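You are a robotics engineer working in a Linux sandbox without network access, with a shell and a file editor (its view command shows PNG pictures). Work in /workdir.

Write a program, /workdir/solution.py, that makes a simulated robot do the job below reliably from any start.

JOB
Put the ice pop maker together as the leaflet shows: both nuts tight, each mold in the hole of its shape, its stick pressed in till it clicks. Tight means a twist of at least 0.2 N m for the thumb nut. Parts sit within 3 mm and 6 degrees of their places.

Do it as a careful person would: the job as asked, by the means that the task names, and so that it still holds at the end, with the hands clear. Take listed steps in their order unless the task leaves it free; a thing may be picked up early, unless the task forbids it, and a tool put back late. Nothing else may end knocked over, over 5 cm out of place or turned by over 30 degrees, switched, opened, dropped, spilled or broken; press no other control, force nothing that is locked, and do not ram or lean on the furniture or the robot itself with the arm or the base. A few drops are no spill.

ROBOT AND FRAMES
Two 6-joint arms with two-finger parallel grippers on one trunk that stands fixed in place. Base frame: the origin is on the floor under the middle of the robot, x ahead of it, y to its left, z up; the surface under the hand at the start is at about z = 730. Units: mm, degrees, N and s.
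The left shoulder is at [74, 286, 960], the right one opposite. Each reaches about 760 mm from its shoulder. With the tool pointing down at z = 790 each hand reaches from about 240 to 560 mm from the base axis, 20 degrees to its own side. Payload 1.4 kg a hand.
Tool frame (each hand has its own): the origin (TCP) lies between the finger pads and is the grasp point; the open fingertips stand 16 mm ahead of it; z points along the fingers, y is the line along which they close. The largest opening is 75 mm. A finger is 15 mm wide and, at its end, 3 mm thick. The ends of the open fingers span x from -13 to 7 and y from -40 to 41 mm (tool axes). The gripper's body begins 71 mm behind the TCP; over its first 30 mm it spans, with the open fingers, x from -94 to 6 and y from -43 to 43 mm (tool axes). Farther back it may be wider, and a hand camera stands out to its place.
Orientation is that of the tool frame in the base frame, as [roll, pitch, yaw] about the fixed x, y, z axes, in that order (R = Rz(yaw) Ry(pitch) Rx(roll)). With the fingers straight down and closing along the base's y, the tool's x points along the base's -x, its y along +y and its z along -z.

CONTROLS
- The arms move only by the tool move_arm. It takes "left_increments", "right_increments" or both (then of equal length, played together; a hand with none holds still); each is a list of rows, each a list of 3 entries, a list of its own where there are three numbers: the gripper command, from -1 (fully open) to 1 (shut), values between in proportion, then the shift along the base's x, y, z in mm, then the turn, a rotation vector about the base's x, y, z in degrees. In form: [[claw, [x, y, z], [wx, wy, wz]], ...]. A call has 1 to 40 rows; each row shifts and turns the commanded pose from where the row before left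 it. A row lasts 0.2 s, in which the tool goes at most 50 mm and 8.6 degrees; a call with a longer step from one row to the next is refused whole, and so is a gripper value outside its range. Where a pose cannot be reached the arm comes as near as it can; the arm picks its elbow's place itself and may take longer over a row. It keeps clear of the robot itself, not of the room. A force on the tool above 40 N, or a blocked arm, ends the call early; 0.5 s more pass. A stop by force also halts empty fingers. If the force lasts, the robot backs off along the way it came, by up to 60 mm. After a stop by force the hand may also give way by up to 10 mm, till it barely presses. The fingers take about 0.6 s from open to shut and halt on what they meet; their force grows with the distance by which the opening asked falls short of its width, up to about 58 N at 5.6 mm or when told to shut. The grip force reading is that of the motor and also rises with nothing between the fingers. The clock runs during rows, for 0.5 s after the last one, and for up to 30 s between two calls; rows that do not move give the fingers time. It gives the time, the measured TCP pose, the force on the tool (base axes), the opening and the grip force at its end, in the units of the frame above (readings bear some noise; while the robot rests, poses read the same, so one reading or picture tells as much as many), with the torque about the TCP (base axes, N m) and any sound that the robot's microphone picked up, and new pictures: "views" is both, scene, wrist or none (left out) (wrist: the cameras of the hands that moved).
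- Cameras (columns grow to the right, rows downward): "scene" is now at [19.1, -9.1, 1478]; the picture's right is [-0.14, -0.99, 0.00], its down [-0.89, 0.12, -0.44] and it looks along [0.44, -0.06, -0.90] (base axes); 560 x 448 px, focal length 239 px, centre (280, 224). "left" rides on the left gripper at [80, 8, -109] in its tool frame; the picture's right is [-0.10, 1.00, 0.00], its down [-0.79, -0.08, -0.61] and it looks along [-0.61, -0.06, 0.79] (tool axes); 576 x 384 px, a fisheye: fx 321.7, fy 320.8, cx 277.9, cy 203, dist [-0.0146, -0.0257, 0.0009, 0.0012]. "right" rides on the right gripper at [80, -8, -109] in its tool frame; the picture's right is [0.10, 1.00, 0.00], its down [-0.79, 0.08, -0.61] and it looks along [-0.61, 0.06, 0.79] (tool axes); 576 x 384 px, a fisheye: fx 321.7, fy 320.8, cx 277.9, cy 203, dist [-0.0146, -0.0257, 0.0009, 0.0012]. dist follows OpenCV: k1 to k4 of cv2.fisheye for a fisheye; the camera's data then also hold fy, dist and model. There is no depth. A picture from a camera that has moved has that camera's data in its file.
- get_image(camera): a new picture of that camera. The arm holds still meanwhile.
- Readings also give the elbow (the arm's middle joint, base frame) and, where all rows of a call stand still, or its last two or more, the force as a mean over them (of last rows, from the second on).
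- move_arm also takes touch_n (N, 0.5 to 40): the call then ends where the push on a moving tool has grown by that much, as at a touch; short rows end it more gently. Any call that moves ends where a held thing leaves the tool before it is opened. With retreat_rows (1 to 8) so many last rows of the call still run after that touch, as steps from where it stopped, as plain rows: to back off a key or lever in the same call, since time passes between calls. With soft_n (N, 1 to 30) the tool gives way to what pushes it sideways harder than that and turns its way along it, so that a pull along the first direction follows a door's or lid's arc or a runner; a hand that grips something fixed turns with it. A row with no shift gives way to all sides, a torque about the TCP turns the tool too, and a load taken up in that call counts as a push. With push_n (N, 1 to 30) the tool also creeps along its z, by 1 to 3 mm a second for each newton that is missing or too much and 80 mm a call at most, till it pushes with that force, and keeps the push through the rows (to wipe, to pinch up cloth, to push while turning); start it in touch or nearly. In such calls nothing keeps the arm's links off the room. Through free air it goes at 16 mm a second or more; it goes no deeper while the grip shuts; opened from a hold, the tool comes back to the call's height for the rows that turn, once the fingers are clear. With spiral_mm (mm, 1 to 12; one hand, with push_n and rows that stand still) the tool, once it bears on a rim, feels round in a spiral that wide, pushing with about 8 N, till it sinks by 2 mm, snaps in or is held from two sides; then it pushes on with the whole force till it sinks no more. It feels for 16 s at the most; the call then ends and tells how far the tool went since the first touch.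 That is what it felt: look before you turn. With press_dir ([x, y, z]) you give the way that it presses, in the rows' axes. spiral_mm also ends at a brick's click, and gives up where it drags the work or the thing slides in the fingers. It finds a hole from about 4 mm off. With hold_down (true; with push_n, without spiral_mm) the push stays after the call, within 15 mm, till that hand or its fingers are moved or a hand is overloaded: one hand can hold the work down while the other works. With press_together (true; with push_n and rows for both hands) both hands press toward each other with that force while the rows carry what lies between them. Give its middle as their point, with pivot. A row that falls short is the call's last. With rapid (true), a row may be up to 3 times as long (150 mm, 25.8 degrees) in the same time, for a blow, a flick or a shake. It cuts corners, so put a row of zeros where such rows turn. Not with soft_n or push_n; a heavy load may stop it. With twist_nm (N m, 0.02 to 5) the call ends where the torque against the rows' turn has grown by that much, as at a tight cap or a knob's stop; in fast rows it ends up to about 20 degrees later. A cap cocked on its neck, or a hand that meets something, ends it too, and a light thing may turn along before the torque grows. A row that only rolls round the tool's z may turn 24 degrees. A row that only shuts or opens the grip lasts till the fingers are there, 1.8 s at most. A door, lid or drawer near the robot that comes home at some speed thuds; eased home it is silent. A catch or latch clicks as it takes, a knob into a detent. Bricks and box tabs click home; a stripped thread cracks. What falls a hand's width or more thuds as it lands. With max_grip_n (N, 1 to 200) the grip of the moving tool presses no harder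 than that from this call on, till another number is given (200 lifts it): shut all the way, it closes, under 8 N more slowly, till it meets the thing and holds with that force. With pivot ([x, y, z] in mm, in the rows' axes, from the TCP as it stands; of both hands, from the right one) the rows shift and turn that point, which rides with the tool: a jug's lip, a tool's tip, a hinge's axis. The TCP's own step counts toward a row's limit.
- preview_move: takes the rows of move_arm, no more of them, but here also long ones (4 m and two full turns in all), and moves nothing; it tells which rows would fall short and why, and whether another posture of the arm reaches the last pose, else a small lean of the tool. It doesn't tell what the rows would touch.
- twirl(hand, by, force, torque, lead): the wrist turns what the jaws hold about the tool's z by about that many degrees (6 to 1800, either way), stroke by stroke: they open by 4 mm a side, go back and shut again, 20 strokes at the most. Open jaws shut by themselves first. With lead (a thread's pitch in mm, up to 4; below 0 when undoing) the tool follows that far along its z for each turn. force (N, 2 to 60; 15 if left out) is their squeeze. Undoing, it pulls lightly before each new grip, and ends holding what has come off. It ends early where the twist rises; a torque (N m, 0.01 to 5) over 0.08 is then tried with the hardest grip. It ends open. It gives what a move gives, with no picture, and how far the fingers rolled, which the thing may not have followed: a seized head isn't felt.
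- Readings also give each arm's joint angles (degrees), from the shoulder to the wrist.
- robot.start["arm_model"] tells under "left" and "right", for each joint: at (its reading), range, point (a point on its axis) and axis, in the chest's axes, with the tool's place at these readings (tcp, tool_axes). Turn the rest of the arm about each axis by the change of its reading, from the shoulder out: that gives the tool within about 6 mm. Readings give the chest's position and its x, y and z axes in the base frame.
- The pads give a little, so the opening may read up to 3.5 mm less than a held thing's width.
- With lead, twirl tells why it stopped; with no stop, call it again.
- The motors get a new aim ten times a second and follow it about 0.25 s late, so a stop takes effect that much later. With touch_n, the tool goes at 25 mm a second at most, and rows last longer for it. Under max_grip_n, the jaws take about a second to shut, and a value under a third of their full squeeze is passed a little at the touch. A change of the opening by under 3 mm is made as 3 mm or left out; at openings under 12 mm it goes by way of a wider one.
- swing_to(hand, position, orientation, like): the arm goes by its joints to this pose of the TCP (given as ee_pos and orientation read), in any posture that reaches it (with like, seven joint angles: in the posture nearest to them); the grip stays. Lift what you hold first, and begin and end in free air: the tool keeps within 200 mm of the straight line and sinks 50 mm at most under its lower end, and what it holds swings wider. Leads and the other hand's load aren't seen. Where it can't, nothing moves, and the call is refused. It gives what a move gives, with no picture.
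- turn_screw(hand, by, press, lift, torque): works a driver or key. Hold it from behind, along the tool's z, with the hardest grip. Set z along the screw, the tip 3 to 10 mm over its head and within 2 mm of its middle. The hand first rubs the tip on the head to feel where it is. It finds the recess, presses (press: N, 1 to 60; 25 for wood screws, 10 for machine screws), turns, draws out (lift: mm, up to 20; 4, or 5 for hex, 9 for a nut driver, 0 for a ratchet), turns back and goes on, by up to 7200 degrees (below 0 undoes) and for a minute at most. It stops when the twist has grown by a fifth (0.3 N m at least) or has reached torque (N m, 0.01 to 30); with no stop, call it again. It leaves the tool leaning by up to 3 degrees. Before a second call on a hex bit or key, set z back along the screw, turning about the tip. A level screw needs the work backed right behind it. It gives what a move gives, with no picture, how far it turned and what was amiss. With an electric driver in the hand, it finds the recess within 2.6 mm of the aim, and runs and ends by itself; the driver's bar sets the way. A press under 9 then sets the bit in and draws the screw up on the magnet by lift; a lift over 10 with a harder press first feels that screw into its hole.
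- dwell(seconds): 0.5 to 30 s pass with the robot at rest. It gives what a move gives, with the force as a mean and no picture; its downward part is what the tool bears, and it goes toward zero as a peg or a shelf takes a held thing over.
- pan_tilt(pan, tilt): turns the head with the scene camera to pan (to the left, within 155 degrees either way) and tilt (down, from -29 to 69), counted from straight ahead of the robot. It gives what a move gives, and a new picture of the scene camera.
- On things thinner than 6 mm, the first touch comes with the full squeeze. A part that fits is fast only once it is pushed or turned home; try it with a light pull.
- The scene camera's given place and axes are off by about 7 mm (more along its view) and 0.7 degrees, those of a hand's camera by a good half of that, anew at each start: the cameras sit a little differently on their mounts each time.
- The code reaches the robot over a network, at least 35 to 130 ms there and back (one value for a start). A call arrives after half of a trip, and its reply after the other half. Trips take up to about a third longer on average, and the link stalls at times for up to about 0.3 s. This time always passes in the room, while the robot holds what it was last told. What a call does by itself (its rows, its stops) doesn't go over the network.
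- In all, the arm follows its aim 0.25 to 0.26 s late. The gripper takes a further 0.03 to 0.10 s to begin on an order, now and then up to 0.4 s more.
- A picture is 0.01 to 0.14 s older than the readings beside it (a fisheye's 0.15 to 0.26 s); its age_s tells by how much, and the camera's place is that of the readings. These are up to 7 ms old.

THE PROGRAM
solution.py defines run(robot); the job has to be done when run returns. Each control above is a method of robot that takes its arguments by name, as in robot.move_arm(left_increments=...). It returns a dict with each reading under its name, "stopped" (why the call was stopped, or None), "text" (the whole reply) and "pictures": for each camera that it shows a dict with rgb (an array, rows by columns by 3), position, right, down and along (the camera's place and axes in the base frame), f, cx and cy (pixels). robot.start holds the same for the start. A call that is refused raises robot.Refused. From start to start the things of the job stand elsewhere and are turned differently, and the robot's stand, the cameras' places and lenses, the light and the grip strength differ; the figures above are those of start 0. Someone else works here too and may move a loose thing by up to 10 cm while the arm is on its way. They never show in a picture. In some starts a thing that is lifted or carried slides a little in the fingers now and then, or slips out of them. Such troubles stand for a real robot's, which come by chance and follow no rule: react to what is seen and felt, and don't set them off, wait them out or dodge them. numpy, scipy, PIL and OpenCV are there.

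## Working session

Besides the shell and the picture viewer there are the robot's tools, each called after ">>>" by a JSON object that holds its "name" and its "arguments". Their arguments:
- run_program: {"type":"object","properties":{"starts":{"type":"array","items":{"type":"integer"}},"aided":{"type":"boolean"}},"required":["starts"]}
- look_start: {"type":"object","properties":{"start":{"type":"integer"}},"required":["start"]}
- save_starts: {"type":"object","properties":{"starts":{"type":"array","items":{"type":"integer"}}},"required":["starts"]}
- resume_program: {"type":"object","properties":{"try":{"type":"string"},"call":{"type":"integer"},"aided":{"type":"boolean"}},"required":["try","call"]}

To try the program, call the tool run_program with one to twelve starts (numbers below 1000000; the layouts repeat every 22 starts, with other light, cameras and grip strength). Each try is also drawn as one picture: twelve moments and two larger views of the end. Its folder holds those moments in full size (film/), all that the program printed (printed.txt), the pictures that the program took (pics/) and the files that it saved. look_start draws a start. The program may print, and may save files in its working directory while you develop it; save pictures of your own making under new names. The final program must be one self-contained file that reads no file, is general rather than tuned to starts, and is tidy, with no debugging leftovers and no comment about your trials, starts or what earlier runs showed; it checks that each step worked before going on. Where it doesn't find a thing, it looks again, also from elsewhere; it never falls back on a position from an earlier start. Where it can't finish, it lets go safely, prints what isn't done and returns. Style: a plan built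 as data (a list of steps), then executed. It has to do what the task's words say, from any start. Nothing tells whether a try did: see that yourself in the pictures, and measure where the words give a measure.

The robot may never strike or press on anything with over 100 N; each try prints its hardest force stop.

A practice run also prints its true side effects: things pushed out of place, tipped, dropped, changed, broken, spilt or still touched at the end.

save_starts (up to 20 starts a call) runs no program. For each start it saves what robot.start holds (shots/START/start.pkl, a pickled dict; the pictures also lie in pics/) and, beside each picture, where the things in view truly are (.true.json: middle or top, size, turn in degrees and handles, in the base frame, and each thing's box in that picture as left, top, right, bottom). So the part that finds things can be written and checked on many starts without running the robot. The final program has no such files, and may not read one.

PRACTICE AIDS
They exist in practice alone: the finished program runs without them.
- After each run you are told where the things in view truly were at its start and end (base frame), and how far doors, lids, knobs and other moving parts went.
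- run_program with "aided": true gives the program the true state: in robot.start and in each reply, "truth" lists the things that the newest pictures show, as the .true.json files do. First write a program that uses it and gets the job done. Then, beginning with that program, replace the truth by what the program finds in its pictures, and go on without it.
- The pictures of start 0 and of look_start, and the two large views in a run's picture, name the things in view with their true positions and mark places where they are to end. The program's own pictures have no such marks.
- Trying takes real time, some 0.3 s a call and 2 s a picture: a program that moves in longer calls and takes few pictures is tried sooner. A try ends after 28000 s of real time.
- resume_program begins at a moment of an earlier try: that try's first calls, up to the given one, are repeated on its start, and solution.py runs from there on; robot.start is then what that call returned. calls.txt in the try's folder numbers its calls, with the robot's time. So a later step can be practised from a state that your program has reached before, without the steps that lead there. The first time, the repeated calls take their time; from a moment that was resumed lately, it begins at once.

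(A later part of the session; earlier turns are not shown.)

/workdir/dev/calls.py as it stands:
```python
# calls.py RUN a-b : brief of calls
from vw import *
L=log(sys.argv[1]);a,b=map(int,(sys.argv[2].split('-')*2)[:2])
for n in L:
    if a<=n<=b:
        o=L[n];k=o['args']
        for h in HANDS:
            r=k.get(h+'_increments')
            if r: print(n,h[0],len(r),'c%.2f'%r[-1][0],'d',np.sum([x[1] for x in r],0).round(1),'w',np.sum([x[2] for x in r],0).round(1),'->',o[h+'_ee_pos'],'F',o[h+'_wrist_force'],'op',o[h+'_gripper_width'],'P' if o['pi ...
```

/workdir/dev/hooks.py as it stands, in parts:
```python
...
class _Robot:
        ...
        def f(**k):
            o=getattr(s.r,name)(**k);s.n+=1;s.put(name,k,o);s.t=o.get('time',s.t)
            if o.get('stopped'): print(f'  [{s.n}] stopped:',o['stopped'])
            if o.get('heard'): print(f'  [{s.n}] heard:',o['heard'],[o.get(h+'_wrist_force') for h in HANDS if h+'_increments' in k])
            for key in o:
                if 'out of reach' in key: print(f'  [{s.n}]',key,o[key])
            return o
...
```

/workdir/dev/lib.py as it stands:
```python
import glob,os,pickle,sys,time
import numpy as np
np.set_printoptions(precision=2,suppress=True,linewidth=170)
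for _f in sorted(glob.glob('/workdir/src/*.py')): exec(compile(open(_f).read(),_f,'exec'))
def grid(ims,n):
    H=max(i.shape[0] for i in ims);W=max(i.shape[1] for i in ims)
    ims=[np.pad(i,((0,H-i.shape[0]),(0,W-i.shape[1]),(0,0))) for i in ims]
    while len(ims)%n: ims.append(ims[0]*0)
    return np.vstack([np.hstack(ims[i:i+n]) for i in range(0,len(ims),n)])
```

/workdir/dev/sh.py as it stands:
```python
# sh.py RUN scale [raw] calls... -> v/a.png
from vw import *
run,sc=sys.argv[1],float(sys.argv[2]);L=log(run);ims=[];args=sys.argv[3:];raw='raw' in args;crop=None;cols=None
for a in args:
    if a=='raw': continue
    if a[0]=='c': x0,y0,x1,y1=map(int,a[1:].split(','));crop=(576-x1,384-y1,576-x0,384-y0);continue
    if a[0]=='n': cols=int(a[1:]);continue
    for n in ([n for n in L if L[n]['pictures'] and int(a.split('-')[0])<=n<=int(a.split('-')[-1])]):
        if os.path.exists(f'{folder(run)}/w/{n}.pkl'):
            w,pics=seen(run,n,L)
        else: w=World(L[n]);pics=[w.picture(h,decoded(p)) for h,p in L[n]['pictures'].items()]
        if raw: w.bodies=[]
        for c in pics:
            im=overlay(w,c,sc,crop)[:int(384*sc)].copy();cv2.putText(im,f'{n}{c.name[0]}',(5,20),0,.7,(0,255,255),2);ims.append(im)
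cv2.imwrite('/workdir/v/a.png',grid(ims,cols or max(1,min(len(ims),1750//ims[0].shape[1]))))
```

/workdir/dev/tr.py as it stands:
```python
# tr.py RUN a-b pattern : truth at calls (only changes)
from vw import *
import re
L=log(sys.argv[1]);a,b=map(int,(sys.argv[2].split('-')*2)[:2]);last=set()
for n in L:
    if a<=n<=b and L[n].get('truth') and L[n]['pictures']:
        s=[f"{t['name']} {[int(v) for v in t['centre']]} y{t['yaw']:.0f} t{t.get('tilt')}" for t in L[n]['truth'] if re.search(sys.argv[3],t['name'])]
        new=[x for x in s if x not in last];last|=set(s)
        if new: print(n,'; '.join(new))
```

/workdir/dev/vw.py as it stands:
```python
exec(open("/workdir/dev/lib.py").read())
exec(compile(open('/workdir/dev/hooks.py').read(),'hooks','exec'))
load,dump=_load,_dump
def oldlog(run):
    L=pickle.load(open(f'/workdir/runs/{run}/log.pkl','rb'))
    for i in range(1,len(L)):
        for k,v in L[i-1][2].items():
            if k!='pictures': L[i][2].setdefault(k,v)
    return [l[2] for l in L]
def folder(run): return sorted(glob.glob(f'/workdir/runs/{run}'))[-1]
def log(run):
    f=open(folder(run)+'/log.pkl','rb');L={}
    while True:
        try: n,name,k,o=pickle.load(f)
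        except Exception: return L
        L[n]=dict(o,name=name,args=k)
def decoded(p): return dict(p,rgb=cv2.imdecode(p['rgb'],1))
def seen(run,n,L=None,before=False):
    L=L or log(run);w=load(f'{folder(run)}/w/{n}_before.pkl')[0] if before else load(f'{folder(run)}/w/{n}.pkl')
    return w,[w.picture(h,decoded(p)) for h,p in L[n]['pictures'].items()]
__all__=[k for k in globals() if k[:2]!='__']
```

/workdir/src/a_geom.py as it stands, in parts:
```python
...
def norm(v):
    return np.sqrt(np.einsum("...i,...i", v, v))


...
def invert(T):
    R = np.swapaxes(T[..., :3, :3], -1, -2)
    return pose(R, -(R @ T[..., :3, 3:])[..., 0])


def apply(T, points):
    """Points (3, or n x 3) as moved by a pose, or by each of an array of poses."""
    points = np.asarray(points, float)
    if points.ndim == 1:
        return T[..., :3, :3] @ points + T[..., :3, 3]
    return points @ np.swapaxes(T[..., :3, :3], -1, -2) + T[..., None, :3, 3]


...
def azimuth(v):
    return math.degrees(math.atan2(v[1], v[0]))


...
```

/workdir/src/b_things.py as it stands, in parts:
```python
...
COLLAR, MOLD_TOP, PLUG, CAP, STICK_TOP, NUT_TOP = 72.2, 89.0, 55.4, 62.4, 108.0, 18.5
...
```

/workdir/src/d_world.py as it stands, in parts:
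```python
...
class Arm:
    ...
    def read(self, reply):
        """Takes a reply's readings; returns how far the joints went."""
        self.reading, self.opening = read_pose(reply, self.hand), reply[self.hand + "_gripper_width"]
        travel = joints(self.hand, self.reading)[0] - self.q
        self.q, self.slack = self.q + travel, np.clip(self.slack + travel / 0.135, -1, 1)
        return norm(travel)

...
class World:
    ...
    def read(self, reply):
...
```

```bash
cd /workdir && cut -c1-170 runs/021_start0/out.txt | sed -n 1,400p | grep -v "^  \[[0-9]*\] \(take\|pinch\) ->" | tail -150
```

```text
  [754] wiggle [5.5, 5.2, 0.9]
  [756] right hand out of reach, approached as far as the arm can row 4 (row 4: joint 4 at its end (1 is at the shoulder); short by 4.0 mm and 0.0 degrees)
  [757] right hand out of reach, approached as far as the arm can row 2 (row 2: joint 4 at its end (1 is at the shoulder); short by 5.0 mm and 3.0 degrees)
  [758] right hand out of reach, approached as far as the arm can row 2 (row 2: joint 4 at its end (1 is at the shoulder); short by 4.0 mm and 2.0 degrees)
  [759] right hand out of reach, approached as far as the arm can row 1 (row 1: joint 4 at its end (1 is at the shoulder); short by 4.0 mm and 1.0 degrees)
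  [760] right hand out of reach, approached as far as the arm can row 1 (row 1: joint 4 at its end (1 is at the shoulder); short by 5.0 mm and 1.0 degrees)
  [761] right hand out of reach, approached as far as the arm can row 2 (row 2: joint 4 at its end (1 is at the shoulder); short by 4.0 mm and 1.0 degrees)
  [762] right hand out of reach, approached as far as the arm can row 1 (row 1: joint 4 at its end (1 is at the shoulder); short by 4.0 mm and 1.0 degrees)
  [779] wiggle [2.5, 2.2, 0.8]
  [795] wiggle [1.8, 0.5, 1.6]
  [811] wiggle [5.3, 1.8, 2.2]
  [827] wiggle [4.3, 1.6, 2.7]
  [843] wiggle [2.9, 1.2, 1.3]
  [859] wiggle [-0.2, -2.2, 1.8]
plug far flat stick, attempt 3: the flat stick does not go in
While recovering: there is no place to put the flat stick down
While recovering: there is no place to put the flat stick down
While recovering: there is no place to put the flat stick down
While recovering: there is no place to put the flat stick down
== [861] t=1638.0 cpu=221 plug far flat stick #3
  [861] hand_over [ 412.  -33. 1041.]
  [863] pinch flat stick at [ 349.  -62. 1026.] left w3 z40 t84 c0.4 exit None
  [865] low ['round stick 0.00/39?', 'square stick 0.05/31?']
plug far flat stick, attempt 4: the round stick is not where it was
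  [865] find_again round stick [ 484.6 -121.4  835.3] z[-0.02  0.    1.  ] x[ 0.01  1.   -0.  ] sup 0.00/39
  [870] low ['round mold 0.00/26', 'flat mold 0.00/55', 'nut 0.00/32?', 'round stick 0.00/16?', 'square stick 0.00/0?']
  [872] low ['round mold 0.00/27?', 'flat mold 0.00/45?', 'nut 0.02/30?', 'round stick 0.00/41?', 'square stick 0.00/16?']
  [874] low ['plate 0.24/250', 'round mold 0.00/40?', 'round mold 0.00/60?', 'square mold 0.00/26?', 'square mold 0.21/80?', 'flat mold 0.00/104?', 'flat mold 0.00/56?', 
  [874] find_again square stick [482.  -43.2 845.1] z[-0.15  0.03  0.99] x[ 0.01  1.   -0.02] sup 0.00/42
  [880] low ['plate 0.03/194?', 'round mold 0.00/10?', 'round mold 0.00/59?', 'square mold 0.00/46?', 'square mold 0.00/0?', 'flat mold 0.00/20?', 'flat mold 0.00/69?', '
  [883] low ['plate 0.06/142?', 'round mold 0.00/0?', 'round mold 0.00/56?', 'square mold 0.00/13?', 'square mold 0.00/18?', 'flat mold 0.04/9?', 'flat mold 0.01/64?', 's
  [886] low ['base 0.03/177?', 'plate 0.29/164?', 'round mold 0.00/42?', 'round mold 0.00/92?', 'square mold 0.00/10?', 'square mold 0.08/69?', 'flat mold 0.00/27?', 'fla
  [888] right hand out of reach, approached as far as the arm can row 20 (row 20: joint 6 at its end (1 is at the shoulder); short by 15.0 mm and 2.0 degrees)
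While recovering: the right arm was stopped on its way: None
  [888] find_again base [438.  -56.6 747.5] z[-0.01 -0.    1.  ] x[-0.02  1.    0.  ] sup 0.03/177
  [892] low ['base 0.35/137?', 'plate 0.22/217?', 'round mold 0.00/7?', 'round mold 0.00/85?', 'square mold 0.00/38?', 'square mold 0.08/61?', 'flat mold 0.00/56?', 'flat
  [894] low ['base 0.50/99?', 'plate 0.08/192?', 'round mold 0.00/10?', 'round mold 0.00/50?', 'square mold 0.00/50?', 'square mold 0.02/13?', 'flat mold 0.00/10?', 'flat
  [896] low ['base 0.51/99?', 'plate 0.08/195?', 'round mold 0.00/10?', 'round mold 0.00/48?', 'square mold 0.00/50?', 'square mold 0.01/13?', 'flat mold 0.00/10?', 'flat
  [899] low ['base 0.02/138?', 'plate 0.25/156?', 'round mold 0.06/39?', 'round mold 0.00/79?', 'square mold 0.00/6?', 'square mold 0.48/17?', 'flat mold 0.00/127?', 'fla
  [901] low ['base 0.00/79?', 'plate 0.10/343?', 'round mold 0.00/26?', 'round mold 0.00/91?', 'square mold 0.00/38?', 'square mold 0.01/102?', 'flat mold 0.00/5?', 'flat
  [903] low ['base 0.73/21?', 'plate 0.08/279?', 'round mold 0.00/33?', 'round mold 0.00/0?', 'square mold 0.00/54?', 'square mold 0.00/0?', 'flat mold 0.00/81?', 'flat m
While recovering: the base is not seen
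  [903] find_again base [468.6 -54.1 747.6] z[0. 0. 1.] x[-0.  1. -0.] sup 0.24/622
  [907] low ['base 0.23/162?', 'plate 0.38/243?', 'round mold 0.00/15?', 'round mold 0.00/109?', 'square mold 0.01/29?', 'square mold 0.00/71?', 'flat mold 0.00/64?', 'fl
  [909] low ['base 0.01/147?', 'plate 0.30/285?', 'round mold 0.00/48?', 'round mold 0.00/81?', 'square mold 0.00/23?', 'square mold 0.14/134?', 'flat mold 0.00/124?', 'f
  [911] low ['base 0.79/121?', 'plate 0.07/205?', 'round mold 0.00/35?', 'round mold 0.00/19?', 'square mold 0.00/46?', 'square mold 0.00/4?', 'flat mold 0.00/0?', 'flat 
  [914] low ['base 0.01/96?', 'plate 0.20/255?', 'round mold 0.00/5?', 'round mold 0.00/104?', 'square mold 0.01/31?', 'square mold 0.32/68?', 'flat mold 0.00/71?', 'flat
  [916] low ['base 0.05/160?', 'plate 0.21/196?', 'round mold 0.09/41?', 'round mold 0.00/82?', 'square mold 0.00/0?', 'square mold 0.04/65?', 'flat mold 0.00/81?', 'flat
  [918] low ['base 0.84/98?', 'plate 0.01/113?', 'round mold 0.00/0?', 'round mold 0.00/0?', 'square mold 0.00/10?', 'square mold 0.00/6?', 'flat mold 0.00/30?', 'flat mo
While recovering: the base is not seen
  [918] find_again base [439.6 -53.8 746.8] z[-0.01  0.    1.  ] x[-0.  1. -0.] sup 0.35/744
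  [922] low ['base 0.01/139?', 'plate 0.23/150?', 'round mold 0.00/6?', 'round mold 0.02/117?', 'square mold 0.03/16?', 'square mold 0.00/107?', 'flat mold 0.00/87?', 'fl
  [924] low ['base 0.54/159?', 'plate 0.27/134?', 'round mold 0.00/9?', 'round mold 0.00/87?', 'square mold 0.00/14?', 'square mold 0.01/33?', 'flat mold 0.07/19?', 'flat
  [926] low ['base 0.01/174?', 'plate 0.26/188?', 'round mold 0.00/24?', 'round mold 0.00/56?', 'square mold 0.00/31?', 'square mold 0.00/75?', 'flat mold 0.00/116?', 'fl
  [929] low ['base 0.19/86?', 'plate 0.19/284?', 'round mold 0.00/5?', 'round mold 0.00/123?', 'square mold 0.00/0?', 'square mold 0.00/55?', 'flat mold 0.01/104?', 'flat
  [931] low ['base 0.28/91?', 'plate 0.17/278?', 'round mold 0.00/23?', 'round mold 0.00/12?', 'square mold 0.01/21?', 'square mold 0.17/11?', 'flat mold 0.04/121?', 'fla
  [933] low ['base 0.83/89?', 'plate 0.02/202?', 'round mold 0.00/20?', 'round mold 0.00/7?', 'square mold 0.00/8?', 'square mold 0.03/46?', 'flat mold 0.00/53?', 'flat m
While recovering: the base is not seen
== [933] t=1866.9 cpu=266 plug far flat stick #4
  [933] hand_over [388. -73. 980.]
  [935] low ['base 0.19/65?', 'plate 0.18/338?', 'round mold 0.00/0?', 'round mold 0.00/71?', 'square mold 0.00/11?', 'square mold 0.05/135?', 'flat mold 0.05/156?', 'fla
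plug far flat stick, attempt 5: the base is not where it was
  [935] find_again base [439.9 -53.7 748.3] z[-0.  0.  1.] x[-0.  1. -0.] sup 0.19/65
  [939] low ['base 0.40/178?', 'plate 0.22/26?', 'round mold 0.00/0?', 'round mold 0.00/56?', 'square mold 0.01/49?', 'square mold 0.03/62?', 'flat mold 0.00/45?', 'flat 
  [941] low ['base 0.02/174?', 'plate 0.31/22?', 'round mold 0.00/28?', 'round mold 0.04/36?', 'square mold 0.00/22?', 'square mold 0.01/53?', 'flat mold 0.00/69?', 'flat
  [943] low ['base 0.57/174?', 'plate 0.21/205?', 'round mold 0.00/25?', 'round mold 0.01/116?', 'square mold 0.00/30?', 'square mold 0.00/24?', 'flat mold 0.00/0?', 'fla
  [946] low ['base 0.01/84?', 'plate 0.20/156?', 'round mold 0.35/10?', 'round mold 0.00/110?', 'square mold 0.00/9?', 'square mold 0.00/76?', 'flat mold 0.00/106?', 'fla
  [948] low ['base 0.02/197?', 'plate 0.38/85?', 'round mold 0.01/25?', 'round mold 0.00/25?', 'square mold 0.00/14?', 'square mold 0.33/23?', 'flat mold 0.00/85?', 'flat
  [950] low ['base 0.35/83?', 'plate 0.09/95?', 'round mold 0.00/49?', 'round mold 0.00/13?', 'square mold 0.00/19?', 'square mold 0.05/57?', 'flat mold 0.02/82?', 'flat 
While recovering: the base is not seen
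  [950] find_again base [439.6 -53.9 747.4] z[-0. -0.  1.] x[-0.  1.  0.] sup 0.23/994
  [954] low ['base 0.33/235?', 'plate 0.10/22?', 'round mold 0.00/16?', 'round mold 0.00/64?', 'square mold 0.01/41?', 'square mold 0.17/56?', 'flat mold 0.00/42?', 'flat
  [956] low ['base 0.00/229?', 'plate 0.38/15?', 'round mold 0.04/13?', 'round mold 0.01/77?', 'square mold 0.00/0?', 'square mold 0.22/56?', 'flat mold 0.00/57?', 'flat 
  [958] low ['base 0.00/104?', 'plate 0.36/169?', 'round mold 0.00/36?', 'round mold 0.00/104?', 'square mold 0.00/26?', 'square mold 0.10/125?', 'flat mold 0.00/103?', '
  [961] low ['base 0.01/180?', 'plate 0.19/101?', 'round mold 0.00/28?', 'round mold 0.00/94?', 'square mold 0.00/22?', 'square mold 0.26/40?', 'flat mold 0.00/116?', 'fl
  [963] low ['base 0.39/84?', 'plate 0.22/112?', 'round mold 0.00/0?', 'round mold 0.00/102?', 'square mold 0.00/22?', 'square mold 0.22/58?', 'flat mold 0.00/34?', 'flat
  [965] low ['base 0.42/158?', 'plate 0.22/226?', 'round mold 0.04/41?', 'round mold 0.00/60?', 'square mold 0.02/19?', 'square mold 0.02/98?', 'flat mold 0.00/113?', 'fl
While recovering: the base is not seen
  [965] find_again base [442.2 -53.4 745.2] z[ 0.01 -0.    1.  ] x[-0.  1.  0.] sup 0.20/1050
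  [969] low ['base 0.52/213?', 'plate 0.24/43?', 'round mold 0.03/26?', 'round mold 0.00/54?', 'square mold 0.07/46?', 'square mold 0.01/37?', 'flat mold 0.00/6?', 'flat 
  [971] low ['base 0.01/207?', 'plate 0.16/61?', 'round mold 0.05/18?', 'round mold 0.01/52?', 'square mold 0.06/49?', 'square mold 0.00/95?', 'flat mold 0.00/71?', 'flat
  [973] low ['base 0.05/224?', 'plate 0.05/21?', 'round mold 0.00/27?', 'round mold 0.02/83?', 'square mold 0.00/38?', 'square mold 0.00/31?', 'flat mold 0.00/0?', 'flat 
  [976] low ['base 0.00/178?', 'plate 0.85/7?', 'round mold 0.00/4?', 'round mold 0.00/67?', 'square mold 0.00/0?', 'square mold 0.02/34?', 'flat mold 0.00/65?', 'flat mo
  [978] low ['base 0.18/149?', 'plate 0.28/45?', 'round mold 0.02/39?', 'round mold 0.17/34?', 'square mold 0.04/28?', 'square mold 0.03/108?', 'flat mold 0.00/65?', 'fla
  [980] low ['base 0.23/144?', 'plate 0.26/143?', 'round mold 0.00/5?', 'round mold 0.00/71?', 'square mold 0.00/29?', 'square mold 0.01/119?', 'flat mold 0.00/41?', 'fla
While recovering: the base is not seen
  [980] find_again base [449.7 -62.  746.5] z[ 0. -0.  1.] x[0.04 1.   0.  ] sup 0.17/1245
  [984] low ['base 0.57/259?', 'plate 0.24/85?', 'round mold 0.00/26?', 'round mold 0.01/39?', 'square mold 0.00/25?', 'square mold 0.12/11?', 'flat mold 0.00/0?', 'flat 
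  [986] low ['base 0.07/233?', 'plate 0.08/7?', 'round mold 0.00/21?', 'round mold 0.00/66?', 'square mold 0.00/23?', 'square mold 0.00/35?', 'flat mold 0.00/34?', 'flat 
  [988] low ['base 0.48/146?', 'plate 0.36/185?', 'round mold 0.01/23?', 'round mold 0.00/51?', 'square mold 0.00/28?', 'square mold 0.03/127?', 'flat mold 0.00/0?', 'fla
  [991] low ['base 0.17/153?', 'plate 0.12/6?', 'round mold 0.06/24?', 'round mold 0.00/92?', 'square mold 0.00/25?', 'square mold 0.09/113?', 'flat mold 0.00/43?', 'flat
  [993] low ['base 0.03/147?', 'plate 0.30/10?', 'round mold 0.00/4?', 'round mold 0.00/79?', 'square mold 0.00/5?', 'square mold 0.01/106?', 'flat mold 0.46/24?', 'flat 
  [995] low ['base 0.21/155?', 'plate 0.21/5?', 'round mold 0.00/25?', 'round mold 0.00/89?', 'square mold 0.00/7?', 'square mold 0.02/110?', 'flat mold 0.06/27?', 'flat 
While recovering: the base is not seen
== [995] t=2063.3 cpu=306 plug far flat stick #5
plug far flat stick, attempt 6: there is no place to put the flat stick down
While recovering: there is no place to put the flat stick down
While recovering: there is no place to put the flat stick down
While recovering: there is no place to put the flat stick down
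While recovering: there is no place to put the flat stick down
== [995] t=2063.3 cpu=308 plug far flat stick #6
plug far flat stick, attempt 7: there is no place to put the flat stick down
While recovering: there is no place to put the flat stick down
While recovering: there is no place to put the flat stick down
While recovering: there is no place to put the flat stick down
While recovering: there is no place to put the flat stick down
== [995] t=2063.3 cpu=310 plug near round stick #0
  [995] pinch round stick at [ 396. -399.  762.] right w44 z64 t3 c5.8 askew exit [  4. -14.  59.]
plug near round stick, attempt 1: the right hand finds no free way
  [995] find_again base [433.5 -61.1 747.6] z[-0.  0.  1.] x[-0.01  1.   -0.  ] sup 0.28/1200
  [999] low ['base 0.03/267?', 'plate 0.00/0?', 'round mold 0.05/19?', 'round mold 0.04/85?', 'square mold 0.00/9?', 'square mold 0.00/22?', 'flat mold 0.00/24?', 'flat m
  [1001] low ['base 0.39/141?', 'plate 0.00/0?', 'round mold 0.00/15?', 'round mold 0.00/51?', 'square mold 0.00/0?', 'square mold 0.19/102?', 'flat mold 0.00/0?', 'flat 
  [1003] low ['base 0.54/210?', 'plate 0.00/0?', 'round mold 0.00/10?', 'round mold 0.02/49?', 'square mold 0.00/0?', 'square mold 0.00/34?', 'flat mold 0.00/16?', 'flat 
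  [1006] low ['base 0.09/98?', 'plate 0.00/0?', 'round mold 0.00/0?', 'round mold 0.00/63?', 'square mold 0.00/0?', 'square mold 0.00/90?', 'flat mold 0.08/42?', 'flat mo
  [1008] low ['base 0.13/204?', 'plate 0.00/0?', 'round mold 0.00/0?', 'round mold 0.04/67?', 'square mold 0.00/0?', 'square mold 0.04/36?', 'flat mold 0.00/19?', 'flat m
  [1010] low ['base 0.44/165?', 'plate 0.00/0?', 'round mold 0.00/0?', 'round mold 0.00/4?', 'square mold 0.00/0?', 'square mold 0.00/24?', 'flat mold 0.00/41?', 'flat mo
While recovering: the base is not seen
While recovering: there is no place to put the flat stick down
While recovering: there is no place to put the flat stick down
While recovering: there is no place to put the flat stick down
== [1010] t=2134.4 cpu=334 plug near round stick #1
  [1010] pinch round stick at [ 396. -399.  762.] right w11 z82 t3 c5.4 exit [  4. -14.  59.]
  [1012] low ['base 0.00/0?', 'plate 0.00/0?', 'round mold 0.00/0?', 'round mold 0.00/0?', 'square mold 0.00/0?', 'square mold 0.00/0?', 'flat mold 0.00/0?', 'flat mold 0
plug near round stick, attempt 2: the base is not where it was
While recovering: there is no place to put the flat stick down
While recovering: there is no place to put the flat stick down
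While recovering: there is no place to put the flat stick down
While recovering: there is no place to put the flat stick down
Traceback (most recent call last):
  File "solution.py", line 2808, in run
    try: f(robot)
         ~^^^^^^^
  File "solution.py", line 2816, in run
    carry_on(Job(_Robot(robot)))
    ~~~~~~~~^^^^^^^^^^^^^^^^^^^^
  File "solution.py", line 2789, in carry_on
    left=job.execute([s for s in PLAN if s.stage<=stop])
  File "solution.py", line 2672, in execute
    if self.attempt(step, counts[step]):
       ~~~~~~~~~~~~^^^^^^^^^^^^^^^^^^^^
  File "solution.py", line 2784, in _attempt2
    if s.__dict__.get('fails',0)>MAXFAILS: raise RuntimeError('too many failures')
                                           ^^^^^^^^^^^^^^^^^^^^^^^^^^^^^^^^^^^^^^^
RuntimeError: too many failures

2
    if s.__dict__.get('fails',0)>MAXFAILS: raise RuntimeError('too many failures')
                                           ^^^^^^^^^^^^^^^^^^^^^^^^^^^^^^^^^^^^^^^
RuntimeError: too many failures
```

```bash
cd /workdir && cut -c1-150 runs/021_start0/out.txt | grep -v "^  \[[0-9]*\] \(take\|pinch\) ->" | grep -v " low \[" | awk '/\[754\]/{exit} {print}' | tail -95
```

```text
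== [181] t=427.3 cpu=76 screw left nut #0
  [181] pinch nut at [ 246. -294.  748.] left w25 z11 t45 c5.1 askew exit [ 0.  0. 25.]
screw left nut, attempt 1: the left hand does not get to the nut
== [192] t=467.2 cpu=94 screw left nut #1
  [192] pinch nut at [ 246. -295.  747.] left w25 z11 t43 c6.2 askew exit [ 0.  0. 25.]
screw left nut, attempt 2: the left hand does not get to the nut
== [202] t=494.6 cpu=109 screw left nut #2
  [202] pinch nut at [ 246. -296.  747.] left w25 z11 t43 c5.7 askew exit [ 0.  0. 25.]
screw left nut, attempt 3: the left hand does not get to the nut
== [212] t=524.7 cpu=125 screw left nut #3
  [212] pinch nut at [ 247. -296.  747.] left w25 z14 t43 c5.4 askew exit [ 0.  0. 25.]
  [225] put_down nut [405. 363. 738.] [0. 0. 1.]
  [234] put_down -> nut [406.6 360.4 747.3] z[ 0.02 -0.02  1.  ] x[ 0.68 -0.73 -0.03] sup 0.79/48
  [234] pinch nut at [407. 360. 747.] left w25 z11 t2 c0.5 exit [ 0.  0. 25.]
  [245] insert t3
  [251] insert -> [0.7 1.  0.4]
  [300] stopped: stopped in row 20 (left hand): the torque grew by the amount asked; the commanded pose is now the measured one
  [302] tighten sweep 58
  [313] tighten -> True
== [316] t=756.3 cpu=144 place far round mold #0
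  [316] pinch round mold at [299. 146. 782.] right w40 z87 t30 c0.1 exit [ 0.  0. 25.]
  [326] insert t31
  [333] wiggle [0.4, 0.3, 0.6]
  [343] insert -> [ 1.5 -0.1  0.5]
  [347] set_in -> [ 0.9 -0.2  0.2] sup 0.78/116
== [347] t=812.7 cpu=148 place far square mold #0
  [347] pinch square mold at [389. 146. 782.] right w36 z90 t30 c0.4 exit [ 0.  0. 25.]
  [356] insert t30
  [369] wiggle [0.4, -0.2, 0.3]
  [380] insert -> [ 1.  -1.1  0. ]
  [384] set_in -> [ 0.5 -0.4  0.5] sup 0.75/93
== [384] t=868.4 cpu=151 place far flat mold #0
  [384] pinch flat mold at [479. 208. 782.] left w26 z87 t30 c0.1 exit [ 0.  0. 25.]
  [395] insert t30
  [414] insert -> [ 0.4 -0.1  0.1]
  [418] set_in -> [0.7 0.1 0.1] sup 0.87/125
== [418] t=919.7 cpu=152 place near round mold #0
  [418] pinch round mold at [299. 208. 782.] right w40 z87 t30 c0.1 exit [ 0.  0. 25.]
  [432] insert t30
  [445] insert -> [ 1.7 -0.6  0.6]
  [449] set_in -> [ 0.3 -0.1  0.2] sup 0.73/123
== [449] t=970.7 cpu=154 place near square mold #0
  [449] pinch square mold at [389. 208. 782.] left w36 z87 t30 c0.2 exit [ 0.  0. 25.]
  [459] insert t30
  [475] insert -> [0.5 0.2 0.4]
  [479] set_in -> [0.4 0.  0.2] sup 0.85/130
== [479] t=1018.0 cpu=156 place near flat mold #0
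  [479] pinch flat mold at [479. 146. 782.] left w26 z87 t30 c0.1 exit [ 0.  0. 25.]
  [490] insert t30
  [504] insert -> [0.5 0.8 0.4]
  [508] set_in -> [ 0.2 -0.   0.3] sup 0.83/123
== [508] t=1061.3 cpu=158 plug far round stick #0
  [508] pinch round stick at [ 243. -389.  760.] right w44 z64 t5 c4.0 askew exit [ 0.  0. 45.]
  [521] hand_over [396.  66. 928.]
plug far round stick, attempt 1: the right hand finds no free way
== [522] t=1106.7 cpu=178 plug far round stick #1
  [522] hand_over [469.  86. 951.]
  [524] pinch round stick at [469.  81. 948.] left w21 z98 t76 c3.2 exit None
  [536] hand_over -> sup 0.72/78 off plan [  5.3   1.1 -10.6   0.2   7.4   0.7]
  [536] insert t67
  [546] wiggle [0.4, -1.4, 0.4]
  [558] insert -> [1.4 0.8 0.6]
  [562] set_in -> [0.6 1.5 0.1] sup 0.92/66
  [562] pressing -> right t10 w27.0
  [572] heard: snap [[5.1, 1.4, 19.8]]
  [575] press_home -> [0.7 0.2 0.6]
== [575] t=1206.9 cpu=185 plug far square stick #0
  [575] pinch square stick at [ 465. -346.  799.] right w11 z82 t30 c0.2 exit [ 0.  0. 70.]
  [586] insert t29
  [597] insert -> [1.1 0.9 0.2]
  [601] set_in -> [0.6 1.2 1. ] sup 0.82/60
  [601] pressing -> right t16 w27.0
  [614] heard: snap [[4.5, 1.1, 17.7]]
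  [617] press_home -> [ 0.4 -0.2  1.4]
== [617] t=1294.8 cpu=206 plug far flat stick #0
  [617] pinch flat stick at [ 464. -271.  799.] right w11 z82 t30 c0.3 exit [ 0.  0. 70.]
  [632] insert t29
  [643] wiggle [1.2, 0.8, 4.7]
  [649] wiggle [2.0, -0.2, 5.9]
  [655] wiggle [1.4, 0.0, 4.4]
  [663] wiggle [2.5, 0.7, 4.3]
  [672] wiggle [1.8, 1.9, 4.5]
  [683] wiggle [2.8, 0.7, 4.1]
plug far flat stick, attempt 1: the flat stick does not go in
== [686] t=1405.9 cpu=216 plug far flat stick #1
  [686] insert t32
  [710] wiggle [-2.5, -1.4, -1.2]
  [717] wiggle [-2.0, 2.1, 0.4]
  [723] wiggle [-1.8, 0.2, 1.9]
  [730] wiggle [-4.6, -0.7, 0.6]
  [737] wiggle [-4.3, -0.2, 1.5]
  [744] wiggle [-5.7, -2.8, 2.4]
plug far flat stick, attempt 2: the flat stick does not go in
== [746] t=1496.4 cpu=218 plug far flat stick #2
  [746] insert t26
```

```bash
cd /workdir && for s in 3 9 15 21; do echo "--- $s"; grep -v "^  \[" runs/021_start$s/out.txt | grep -v "^==" | cut -c1-130 | uniq -c | head -30; done
```

```text
--- 3
      1 plug far flat stick, attempt 1: the flat stick does not go in
      1 plug far flat stick, attempt 2: the flat mold is not where it was
      1 place far flat mold, attempt 2: no flat mold is found
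      1 place far flat mold, attempt 3: no flat mold is found
      4 While recovering: there is no place to put the flat stick down
      1 place far flat mold, attempt 4: no flat mold is found
      4 While recovering: there is no place to put the flat stick down
      1 place far flat mold, attempt 5: no flat mold is found
      4 While recovering: there is no place to put the flat stick down
      1 place far flat mold, attempt 6: no flat mold is found
      4 While recovering: there is no place to put the flat stick down
      1 place far flat mold, attempt 7: no flat mold is found
      8 While recovering: there is no place to put the flat stick down
      1 left ['place far flat mold', 'plug far flat stick', 'plug near round stick'] fails 8 t 1919.5
--- 9
      1 plug far flat stick, attempt 1: the flat stick does not go in
      1 plug far flat stick, attempt 2: the flat stick does not go in
      1 plug far flat stick, attempt 3: the flat stick does not go in
      4 While recovering: there is no place to put the flat stick down
      1 plug far flat stick, attempt 4: the flat stick does not go in
      1 plug far flat stick, attempt 5: the flat stick does not go in
      1 plug far flat stick, attempt 6: the flat stick does not go in
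      4 While recovering: there is no place to put the flat stick down
      1 plug far flat stick, attempt 7: the flat stick does not go in
      4 While recovering: there is no place to put the flat stick down
      1 plug near round stick, attempt 1: the square stick is not where it was
      1 plug near round stick, attempt 2: the right hand does not get to the round stick
      1 plug near round stick, attempt 3: the flat stick is not where it was
      4 While recovering: there is no place to put the flat stick down
      1 plug near round stick, attempt 4: the flat stick is not where it was
      4 While recovering: there is no place to put the flat stick down
      1 plug near round stick, attempt 5: the flat stick is not where it was
      4 While recovering: there is no place to put the flat stick down
      1 plug near round stick, attempt 6: the flat stick is not where it was
      4 While recovering: there is no place to put the flat stick down
      1 plug near round stick, attempt 7: the flat stick is not where it was
      4 While recovering: there is no place to put the flat stick down
      1 plug near square stick, attempt 1: the flat stick is not where it was
      4 While recovering: there is no place to put the flat stick down
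      1 Traceback (most recent call last):
      1   File "solution.py", line 2808, in run
      1     try: f(robot)
      1          ~^^^^^^^
      1   File "solution.py", line 2816, in run
      1     carry_on(Job(_Robot(robot)))
--- 15
      1 place left stand, attempt 1: the stand does not sit in its place
      1 place right stand, attempt 1: the stand does not sit in its place
      1 place right stand, attempt 2: the stand does not sit in its place
      1 place top plate, attempt 1: the square mold is not where it was
      1 screw right nut, attempt 1: the nut does not go in
      1 place near flat mold, attempt 1: the flat mold is not between the fingers
      1 plug far flat stick, attempt 1: the flat stick does not go in
      1 plug far flat stick, attempt 2: the square stick is not where it was
      1 place far flat mold, attempt 2: no flat mold is found
      1 place far flat mold, attempt 3: no flat mold is found
      4 While recovering: there is no place to put the flat stick down
      1 place far flat mold, attempt 4: no flat mold is found
      1 place far flat mold, attempt 5: no flat mold is found
      1 place far flat mold, attempt 6: no flat mold is found
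      4 While recovering: there is no place to put the flat stick down
      1 place far flat mold, attempt 7: no flat mold is found
      8 While recovering: there is no place to put the flat stick down
      1 left ['place far flat mold', 'plug far flat stick', 'plug near round stick'] fails 14 t 2419.7
--- 21
      1 place top plate, attempt 1: no way is found to bring the plate to its place
      1 place top plate, attempt 2: no way is found to bring the plate to its place
      1 place top plate, attempt 3: no way is found to bring the plate to its place
      1 screw left nut, attempt 1: no way is found to bring the nut to its place
      1 screw left nut, attempt 2: no way is found to bring the nut to its place
      1 screw left nut, attempt 3: no way is found to bring the nut to its place
      1 screw left nut, attempt 4: no way is found to bring the nut to its place
      1 screw left nut, attempt 5: no way is found to bring the nut to its place
      1 screw left nut, attempt 6: no way is found to bring the nut to its place
      1 screw left nut, attempt 7: no way is found to bring the nut to its place
      1 left ['screw left nut', 'place far round mold', 'place far square mold'] fails 10 t 544.7
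```

```bash
cd /workdir/dev && python3 calls.py 021_start0 630-660 | cut -c1-170; python3 tr.py 021_start0 617-686 flat | cut -c1-200 | head -40; python3 sh.py 021_start0 1.0 n3 617-650
```

```text
630 r 3 c1.00 d [-1.1  1.4 20.4] w [-0.   0.3  0.1] -> [463.4, -289.9, 888.0] F [-0.7, 0.7, -0.7] op 11.1   
631 r 4 c1.00 d [-1.   1.6 21.5] w [0.  0.4 0.1] -> [463.1, -288.9, 909.1] F [0.4, -0.2, -1.5] op 11.1   
632 r 1 c1.00 d [0. 0. 0.] w [0. 0. 0.] -> [463.3, -289.3, 909.0] F [-0.6, -0.9, -0.8] op 11.1 P  
633 r 16 c1.00 d [ 14.1 292.1  40.2] w [1.5 2.1 1. ] -> [479.4, 1.0, 956.9] F [-2.6, -1.6, -1.0] op 11.1   
634 r 1 c1.00 d [0. 0. 0.] w [0. 0. 0.] -> [479.3, 1.1, 956.9] F [-2.3, -2.0, -0.8] op 11.1 P  
635 r 4 c1.00 d [ -3.6   3.2 -16.5] w [ 0.1  1.6 -0.3] -> [475.5, 5.5, 939.9] F [-1.8, -1.5, -0.1] op 11.1   
636 r 3 c1.00 d [ 5.6 -4.   7.2] w [ 0.8 -1.5 -0.3] -> [478.4, 2.6, 939.8] F [1.0, 1.1, 1.1] op 11.1   
637 r 2 c1.00 d [0.7 0.9 5.6] w [-0.1 -0.8  0. ] -> [479.4, 3.0, 946.2] F [-4.6, -2.3, -2.2] op 11.1   
638 r 5 c1.00 d [  0.   0. -10.] w [0. 0. 0.] -> [480.2, 4.5, 938.8] F [3.2, 1.4, 0.9] op 11.1   
639 r 4 c1.00 d [ -1.8   1.5 -11.9] w [-0.2  0.2  0.2] -> [479.0, 5.2, 924.1] F [2.7, 1.5, 0.7] op 11.1   
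640 r 4 c1.00 d [ -1.4  -0.  -12.8] w [-0.4  0.4  0.1] -> [477.8, 4.6, 917.1] F [-3.1, -2.0, -1.1] op 11.1   
641 r 1 c1.00 d [0. 0. 0.] w [0. 0. 0.] -> [477.8, 4.7, 917.2] F [-1.4, -0.2, -0.8] op 11.1 P  
642 r 4 c1.00 d [  1.5  -3.5 -12.1] w [0.5 0.8 0.5] -> [479.6, 3.0, 916.0] F [1.5, 0.5, 3.5] op 11.1   
643 r 3 c1.00 d [ 0.  0. -3.] w [0. 0. 0.] -> [479.9, 3.1, 915.2] F [1.2, 0.8, 4.7] op 11.1   
644 r 14 c1.00 d [0. 0. 0.] w [0. 0. 0.] -> [480.3, 3.4, 914.7] F [-0.7, -0.6, 3.7] op 11.1   
645 r 8 c1.00 d [ 0.   0.  18.7] w [0. 0. 0.] -> [479.6, 2.8, 920.0] F [-1.3, -0.4, -1.1] op 11.1   
646 r 3 c1.00 d [-2.5  2.4 -5.6] w [-0.2 -0.5  0.1] -> [478.6, 4.4, 916.3] F [5.8, 2.4, 1.3] op 11.1   
647 r 1 c1.00 d [0. 0. 0.] w [0. 0. 0.] -> [478.5, 4.3, 915.8] F [2.7, 1.2, 2.1] op 11.1 P  
648 r 3 c1.00 d [ 0.5  1.9 -8.6] w [-0.2  0.5  0.9] -> [478.8, 5.3, 914.9] F [-1.6, -2.2, 1.0] op 11.1   
649 r 3 c1.00 d [ 0.   0.  -5.7] w [0. 0. 0.] -> [479.0, 5.5, 914.2] F [2.0, -0.2, 5.9] op 11.1   
650 r 14 c1.00 d [0. 0. 0.] w [0. 0. 0.] -> [478.7, 6.2, 912.9] F [-1.4, -1.3, 2.8] op 11.1   
651 r 7 c1.00 d [ 0.  0. 18.] w [0. 0. 0.] -> [479.1, 5.6, 919.6] F [-1.8, -0.3, -0.6] op 11.1   
652 r 3 c1.00 d [ 1.1 -4.1 -7.1] w [ 0.2  0.5 -0.6] -> [480.9, 3.7, 913.6] F [2.1, 2.0, 1.8] op 11.1   
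653 r 1 c1.00 d [0. 0. 0.] w [0. 0. 0.] -> [480.9, 3.7, 913.6] F [2.7, 1.3, 2.7] op 11.1 P  
654 r 3 c1.00 d [ 0.5  0.8 -6.8] w [0.3 0.3 0.4] -> [481.4, 2.7, 913.4] F [4.1, 2.6, 3.4] op 11.1   
655 r 3 c1.00 d [ 0.   0.  -5.6] w [0. 0. 0.] -> [480.6, 3.4, 912.7] F [1.4, 0.0, 4.4] op 11.1   
656 r 14 c1.00 d [0. 0. 0.] w [0. 0. 0.] -> [480.6, 3.1, 912.3] F [-1.7, -0.8, 2.3] op 11.1   
657 r 8 c1.00 d [ 0.   0.  18.9] w [0. 0. 0.] -> [480.1, 3.3, 918.7] F [-5.6, -2.9, -3.0] op 11.1   
658 r 3 c1.00 d [-2.5  1.9 -7.7] w [-0.9 -0.4  0.7] -> [479.7, 5.5, 912.9] F [1.2, -0.9, 1.2] op 11.1   
659 r 2 c1.00 d [-1.   0.1  4.4] w [ 0.1 -0.3 -0. ] -> [479.6, 5.6, 913.6] F [3.0, 1.3, 1.2] op 11.1   
660 r 1 c1.00 d [0. 0. 0.] w [0. 0. 0.] -> [479.5, 5.7, 913.3] F [2.0, 0.9, 0.0] op 11.1 P  
617 flat mold [482, 2, 797] y-90 t0; flat mold [397, -130, 797] y-90 t0
647 flat mold [482, 1, 797] y-89 t0; flat mold [397, -131, 797] y-90 t0
653 flat mold [482, 2, 797] y-89 t0
667 flat mold [482, 1, 803] y-89 t1
676 flat mold [482, 3, 804] y-90 t3
```

View /workdir/v/a.png

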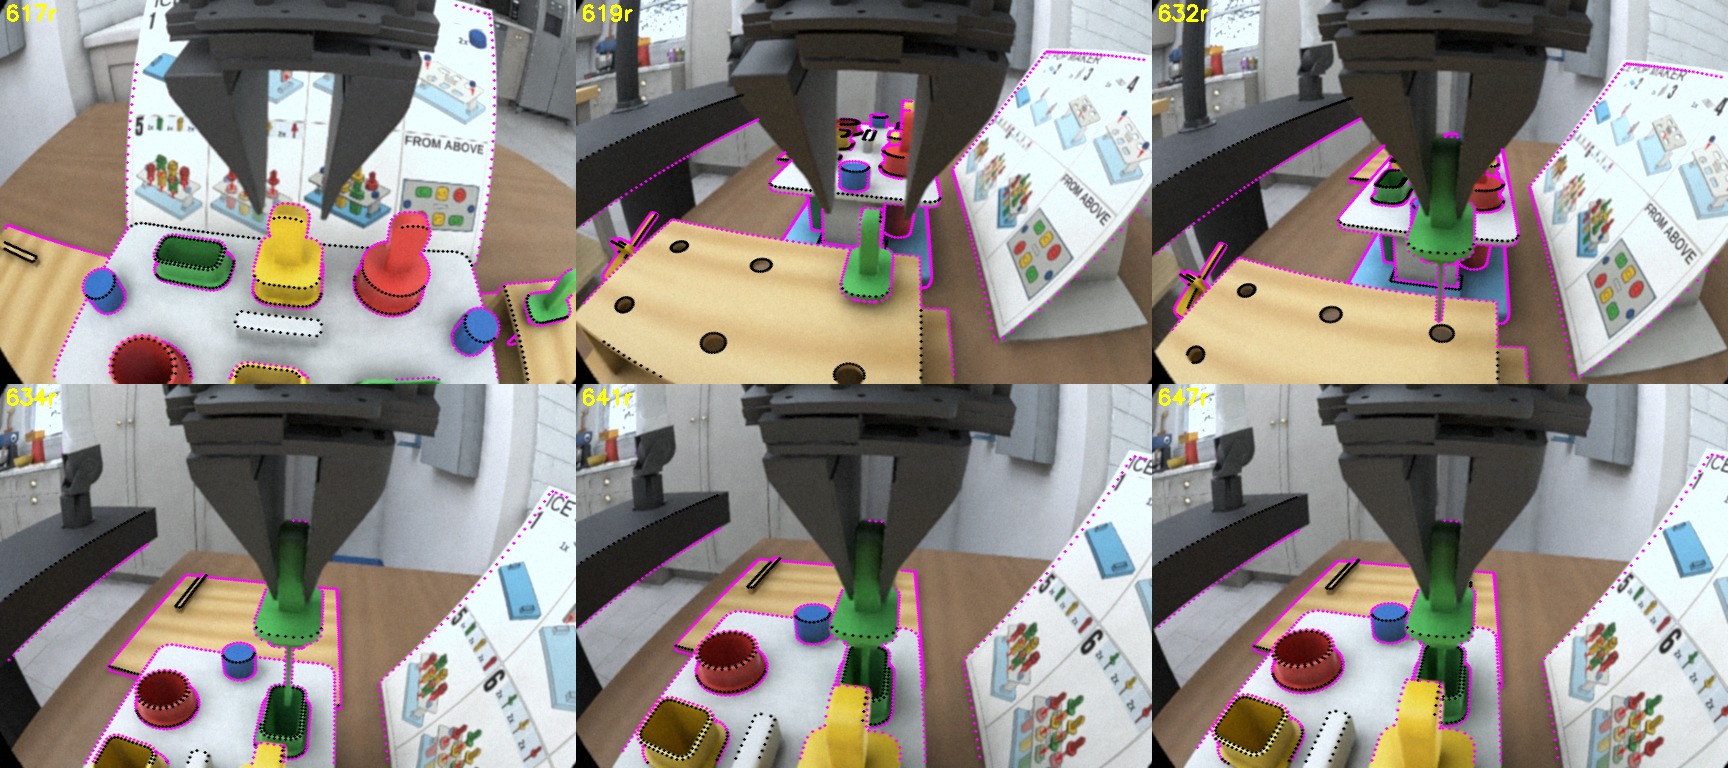

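```bash
cd /workdir/dev && cat vw.py | head -40; cat > t50.py <<'E'
from vw import *
import sys,glob
for run in ('021_start0','021_start3','021_start9','021_start15'):
    L=open(f'../runs/{run}/out.txt').read().split('\n')
    n0=[int(l.split('[')[1].split(']')[0]) for l in L if l.startswith('==') and 'plug far flat stick #0' in l][0]
    print(run,n0)
    ns=sorted(int(f.split('/')[-1][:-4]) for f in glob.glob(f'../runs/{run}/w/*.pkl') if f.split('/')[-1][:-4].isdigit())
    for n in [n for n in ns if n0<n<n0+140]:
        w=load(f'../runs/{run}/w/{n}.pkl')
        st=[b for b in w.bodies if b.arm and 'flat stick'==b.kind]
        m=[b for b in w.bodies if b.kind=='flat mold' and b.home=='far']
        if st and m:
            T=invert(m[0].T)@st[0].T
            if T[2,3]<100 and norm(T[:2,3])<30: print('  ',n,'tip',T[:3,3].round(1),'cap',apply(T,CAP*Z).round(1),'yaw',round(azimuth(T[:3,0])),f'sup {st[0].support:.2f} {m[0].support:.2f}')
E
python3 t50.py
```

```text
exec(open("/workdir/dev/lib.py").read())
exec(compile(open('/workdir/dev/hooks.py').read(),'hooks','exec'))
load,dump=_load,_dump
def oldlog(run):
    L=pickle.load(open(f'/workdir/runs/{run}/log.pkl','rb'))
    for i in range(1,len(L)):
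        for k,v in L[i-1][2].items():
            if k!='pictures': L[i][2].setdefault(k,v)
    return [l[2] for l in L]
def folder(run): return sorted(glob.glob(f'/workdir/runs/{run}'))[-1]
def log(run):
    f=open(folder(run)+'/log.pkl','rb');L={}
    while True:
        try: n,name,k,o=pickle.load(f)
        except Exception: return L
        L[n]=dict(o,name=name,args=k)
def decoded(p): return dict(p,rgb=cv2.imdecode(p['rgb'],1))
def seen(run,n,L=None,before=False):
    L=L or log(run);w=load(f'{folder(run)}/w/{n}_before.pkl')[0] if before else load(f'{folder(run)}/w/{n}.pkl')
    return w,[w.picture(h,decoded(p)) for h,p in L[n]['pictures'].items()]
__all__=[k for k in globals() if k[:2]!='__']
021_start0 617
   641 tip [-1.7 -0.1 64.5] cap [ -1.1   0.5 126.9] yaw -1 sup 0.77 0.80
   647 tip [-1.1 -0.4 63.4] cap [ -1.2   0.1 125.8] yaw -1 sup 0.75 0.75
   653 tip [-0.5 -0.6 61.1] cap [ -0.3  -0.3 123.5] yaw 0 sup 0.74 0.81
   660 tip [-1.1 -0.8 60.6] cap [ -0.3  -0.7 123. ] yaw 0 sup 0.76 0.79
   667 tip [-1.9 -1.2 61.6] cap [ -1.9  -1.3 124. ] yaw 0 sup 0.72 0.70
   676 tip [-1.9 -1.4 60.8] cap [ -1.   -0.7 123.2] yaw 1 sup 0.73 0.76
   688 tip [ 9.5  0.1 96.8] cap [  0.2   0.6 158.6] yaw 1 sup 0.31 0.24
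   701 tip [ 3.  -2.  62.2] cap [  6.   -1.9 124.5] yaw 1 sup 0.61 0.57
   708 tip [ 5.1 -1.2 55.1] cap [  3.2  -0.8 117.5] yaw 0 sup 0.57 0.80
   715 tip [ 1.5 -1.3 55.7] cap [  1.3  -0.5 118.1] yaw 0 sup 0.66 0.76
   721 tip [-0.2 -1.1 57. ] cap [ -2.6  -0.7 119.3] yaw 0 sup 0.67 0.77
   728 tip [ 1.7 -1.4 55.3] cap [  2.2  -0.5 117.7] yaw 0 sup 0.61 0.75
   735 tip [ 0.4 -1.  55.7] cap [  0.4   0.2 118.1] yaw 0 sup 0.62 0.72
   742 tip [ 0.4 -1.2 55.4] cap [  0.1  -0.  117.8] yaw 0 sup 0.65 0.77
   748 tip [13.5 -3.  97.5] cap [  3.4  -0.2 159. ] yaw 0 sup 0.40 0.18
   751 tip [-1.7 -0.7 64.2] cap [  1.4   8.3 125.9] yaw -3 sup 0.56 0.38
021_start3 755
   777 tip [-2.7 -0.  61.3] cap [ -1.4   0.4 123.7] yaw 179 sup 0.79 0.73
   784 tip [-2.8 -0.4 61.4] cap [ -2.8   1.2 123.8] yaw 180 sup 0.76 0.68
   795 tip [-2.9 -0.3 60.8] cap [ -2.1  -1.1 123.2] yaw 179 sup 0.76 0.58
   807 tip [-4.  -0.5 58.7] cap [ -3.5  -0.4 121.1] yaw -180 sup 0.76 0.71
   815 tip [-3.2 -0.7 52.2] cap [ -3.1  -0.6 114.6] yaw 180 sup 0.79 0.47
   821 tip [-0.8 -0.5 53.8] cap [ -0.4  -0.6 116.2] yaw -180 sup 0.77 0.61
   828 tip [ 2.   0.5 43.9] cap [  2.1   0.5 106.3] yaw 179 sup 0.78 0.65
   835 tip [-0.1 -0.4 44.5] cap [ -1.    0.  106.9] yaw 179 sup 0.79 0.63
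   841 tip [ 0.4 -0.4 43.8] cap [  0.4  -0.2 106.2] yaw 180 sup 0.77 0.64
   849 tip [ 0.1 -0.3 43.4] cap [ -0.2  -0.5 105.8] yaw -180 sup 0.79 0.60
021_start9 687
   721 tip [ 1.7 -0.6 64.5] cap [  1.5  -0.9 126.9] yaw 0 sup 0.77 0.86
   728 tip [ 0.9 -0.7 49.4] cap [  0.9  -1.6 111.8] yaw 0 sup 0.70 0.82
   735 tip [ 0.5 -1.  49.1] cap [  0.4  -0.7 111.5] yaw 0 sup 0.72 0.84
   744 tip [ 0.3 -1.1 48.9] cap [  0.6  -0.9 111.3] yaw 0 sup 0.72 0.81
   753 tip [ 0.2  1.4 49.6] cap [  0.6   0.6 112. ] yaw 0 sup 0.74 0.82
   759 tip [ 0.5  1.1 49.7] cap [  0.9   0.8 112.1] yaw 0 sup 0.75 0.76
   767 tip [ 0.5 -2.  48.5] cap [  0.8  -0.  110.9] yaw 0 sup 0.74 0.77
   782 tip [ 0.5  0.  63.8] cap [  0.3   0.2 126.2] yaw 0 sup 0.67 0.26
   791 tip [ 0.5 -1.  49.2] cap [  0.4   0.2 111.6] yaw 0 sup 0.76 0.72
   798 tip [ 0.6 -1.7 48.6] cap [  0.3  -0.5 111. ] yaw 0 sup 0.73 0.73
   806 tip [ 0.6 -2.  48.3] cap [  0.4  -1.  110.7] yaw 0 sup 0.75 0.74
   814 tip [ 0.5 -2.1 48. ] cap [  0.6  -1.1 110.4] yaw -1 sup 0.73 0.76
   823 tip [ 0.6 -2.  48.1] cap [  0.5  -0.9 110.5] yaw 0 sup 0.72 0.76
021_start15 848
   883 tip [ 0.4 -1.6 62.5] cap [  0.   -1.4 124.9] yaw 0 sup 0.82 0.84
   889 tip [ 0.7 -3.1 44.3] cap [  0.6 -10.  106.3] yaw 1 sup 0.78 0.70
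   898 tip [ 1.2 -2.1 51.4] cap [  2.5   5.2 113.3] yaw 0 sup 0.79 0.48
   905 tip [-0.3 -0.3 47.5] cap [ -0.8  -0.3 109.9] yaw 1 sup 0.85 0.80
   912 tip [-1.1 -0.8 47. ] cap [ -0.8   0.1 109.4] yaw 0 sup 0.83 0.78
   920 tip [-0.8 -0.7 47.1] cap [ -0.6  -0.3 109.5] yaw 0 sup 0.83 0.80
   926 tip [-0.9 -0.7 47.1] cap [ -0.8  -0.1 109.5] yaw 0 sup 0.83 0.77
   933 tip [ 1.2  0.3 99.6] cap [  0.5   0.4 162. ] yaw 1 sup 0.48 0.27
```

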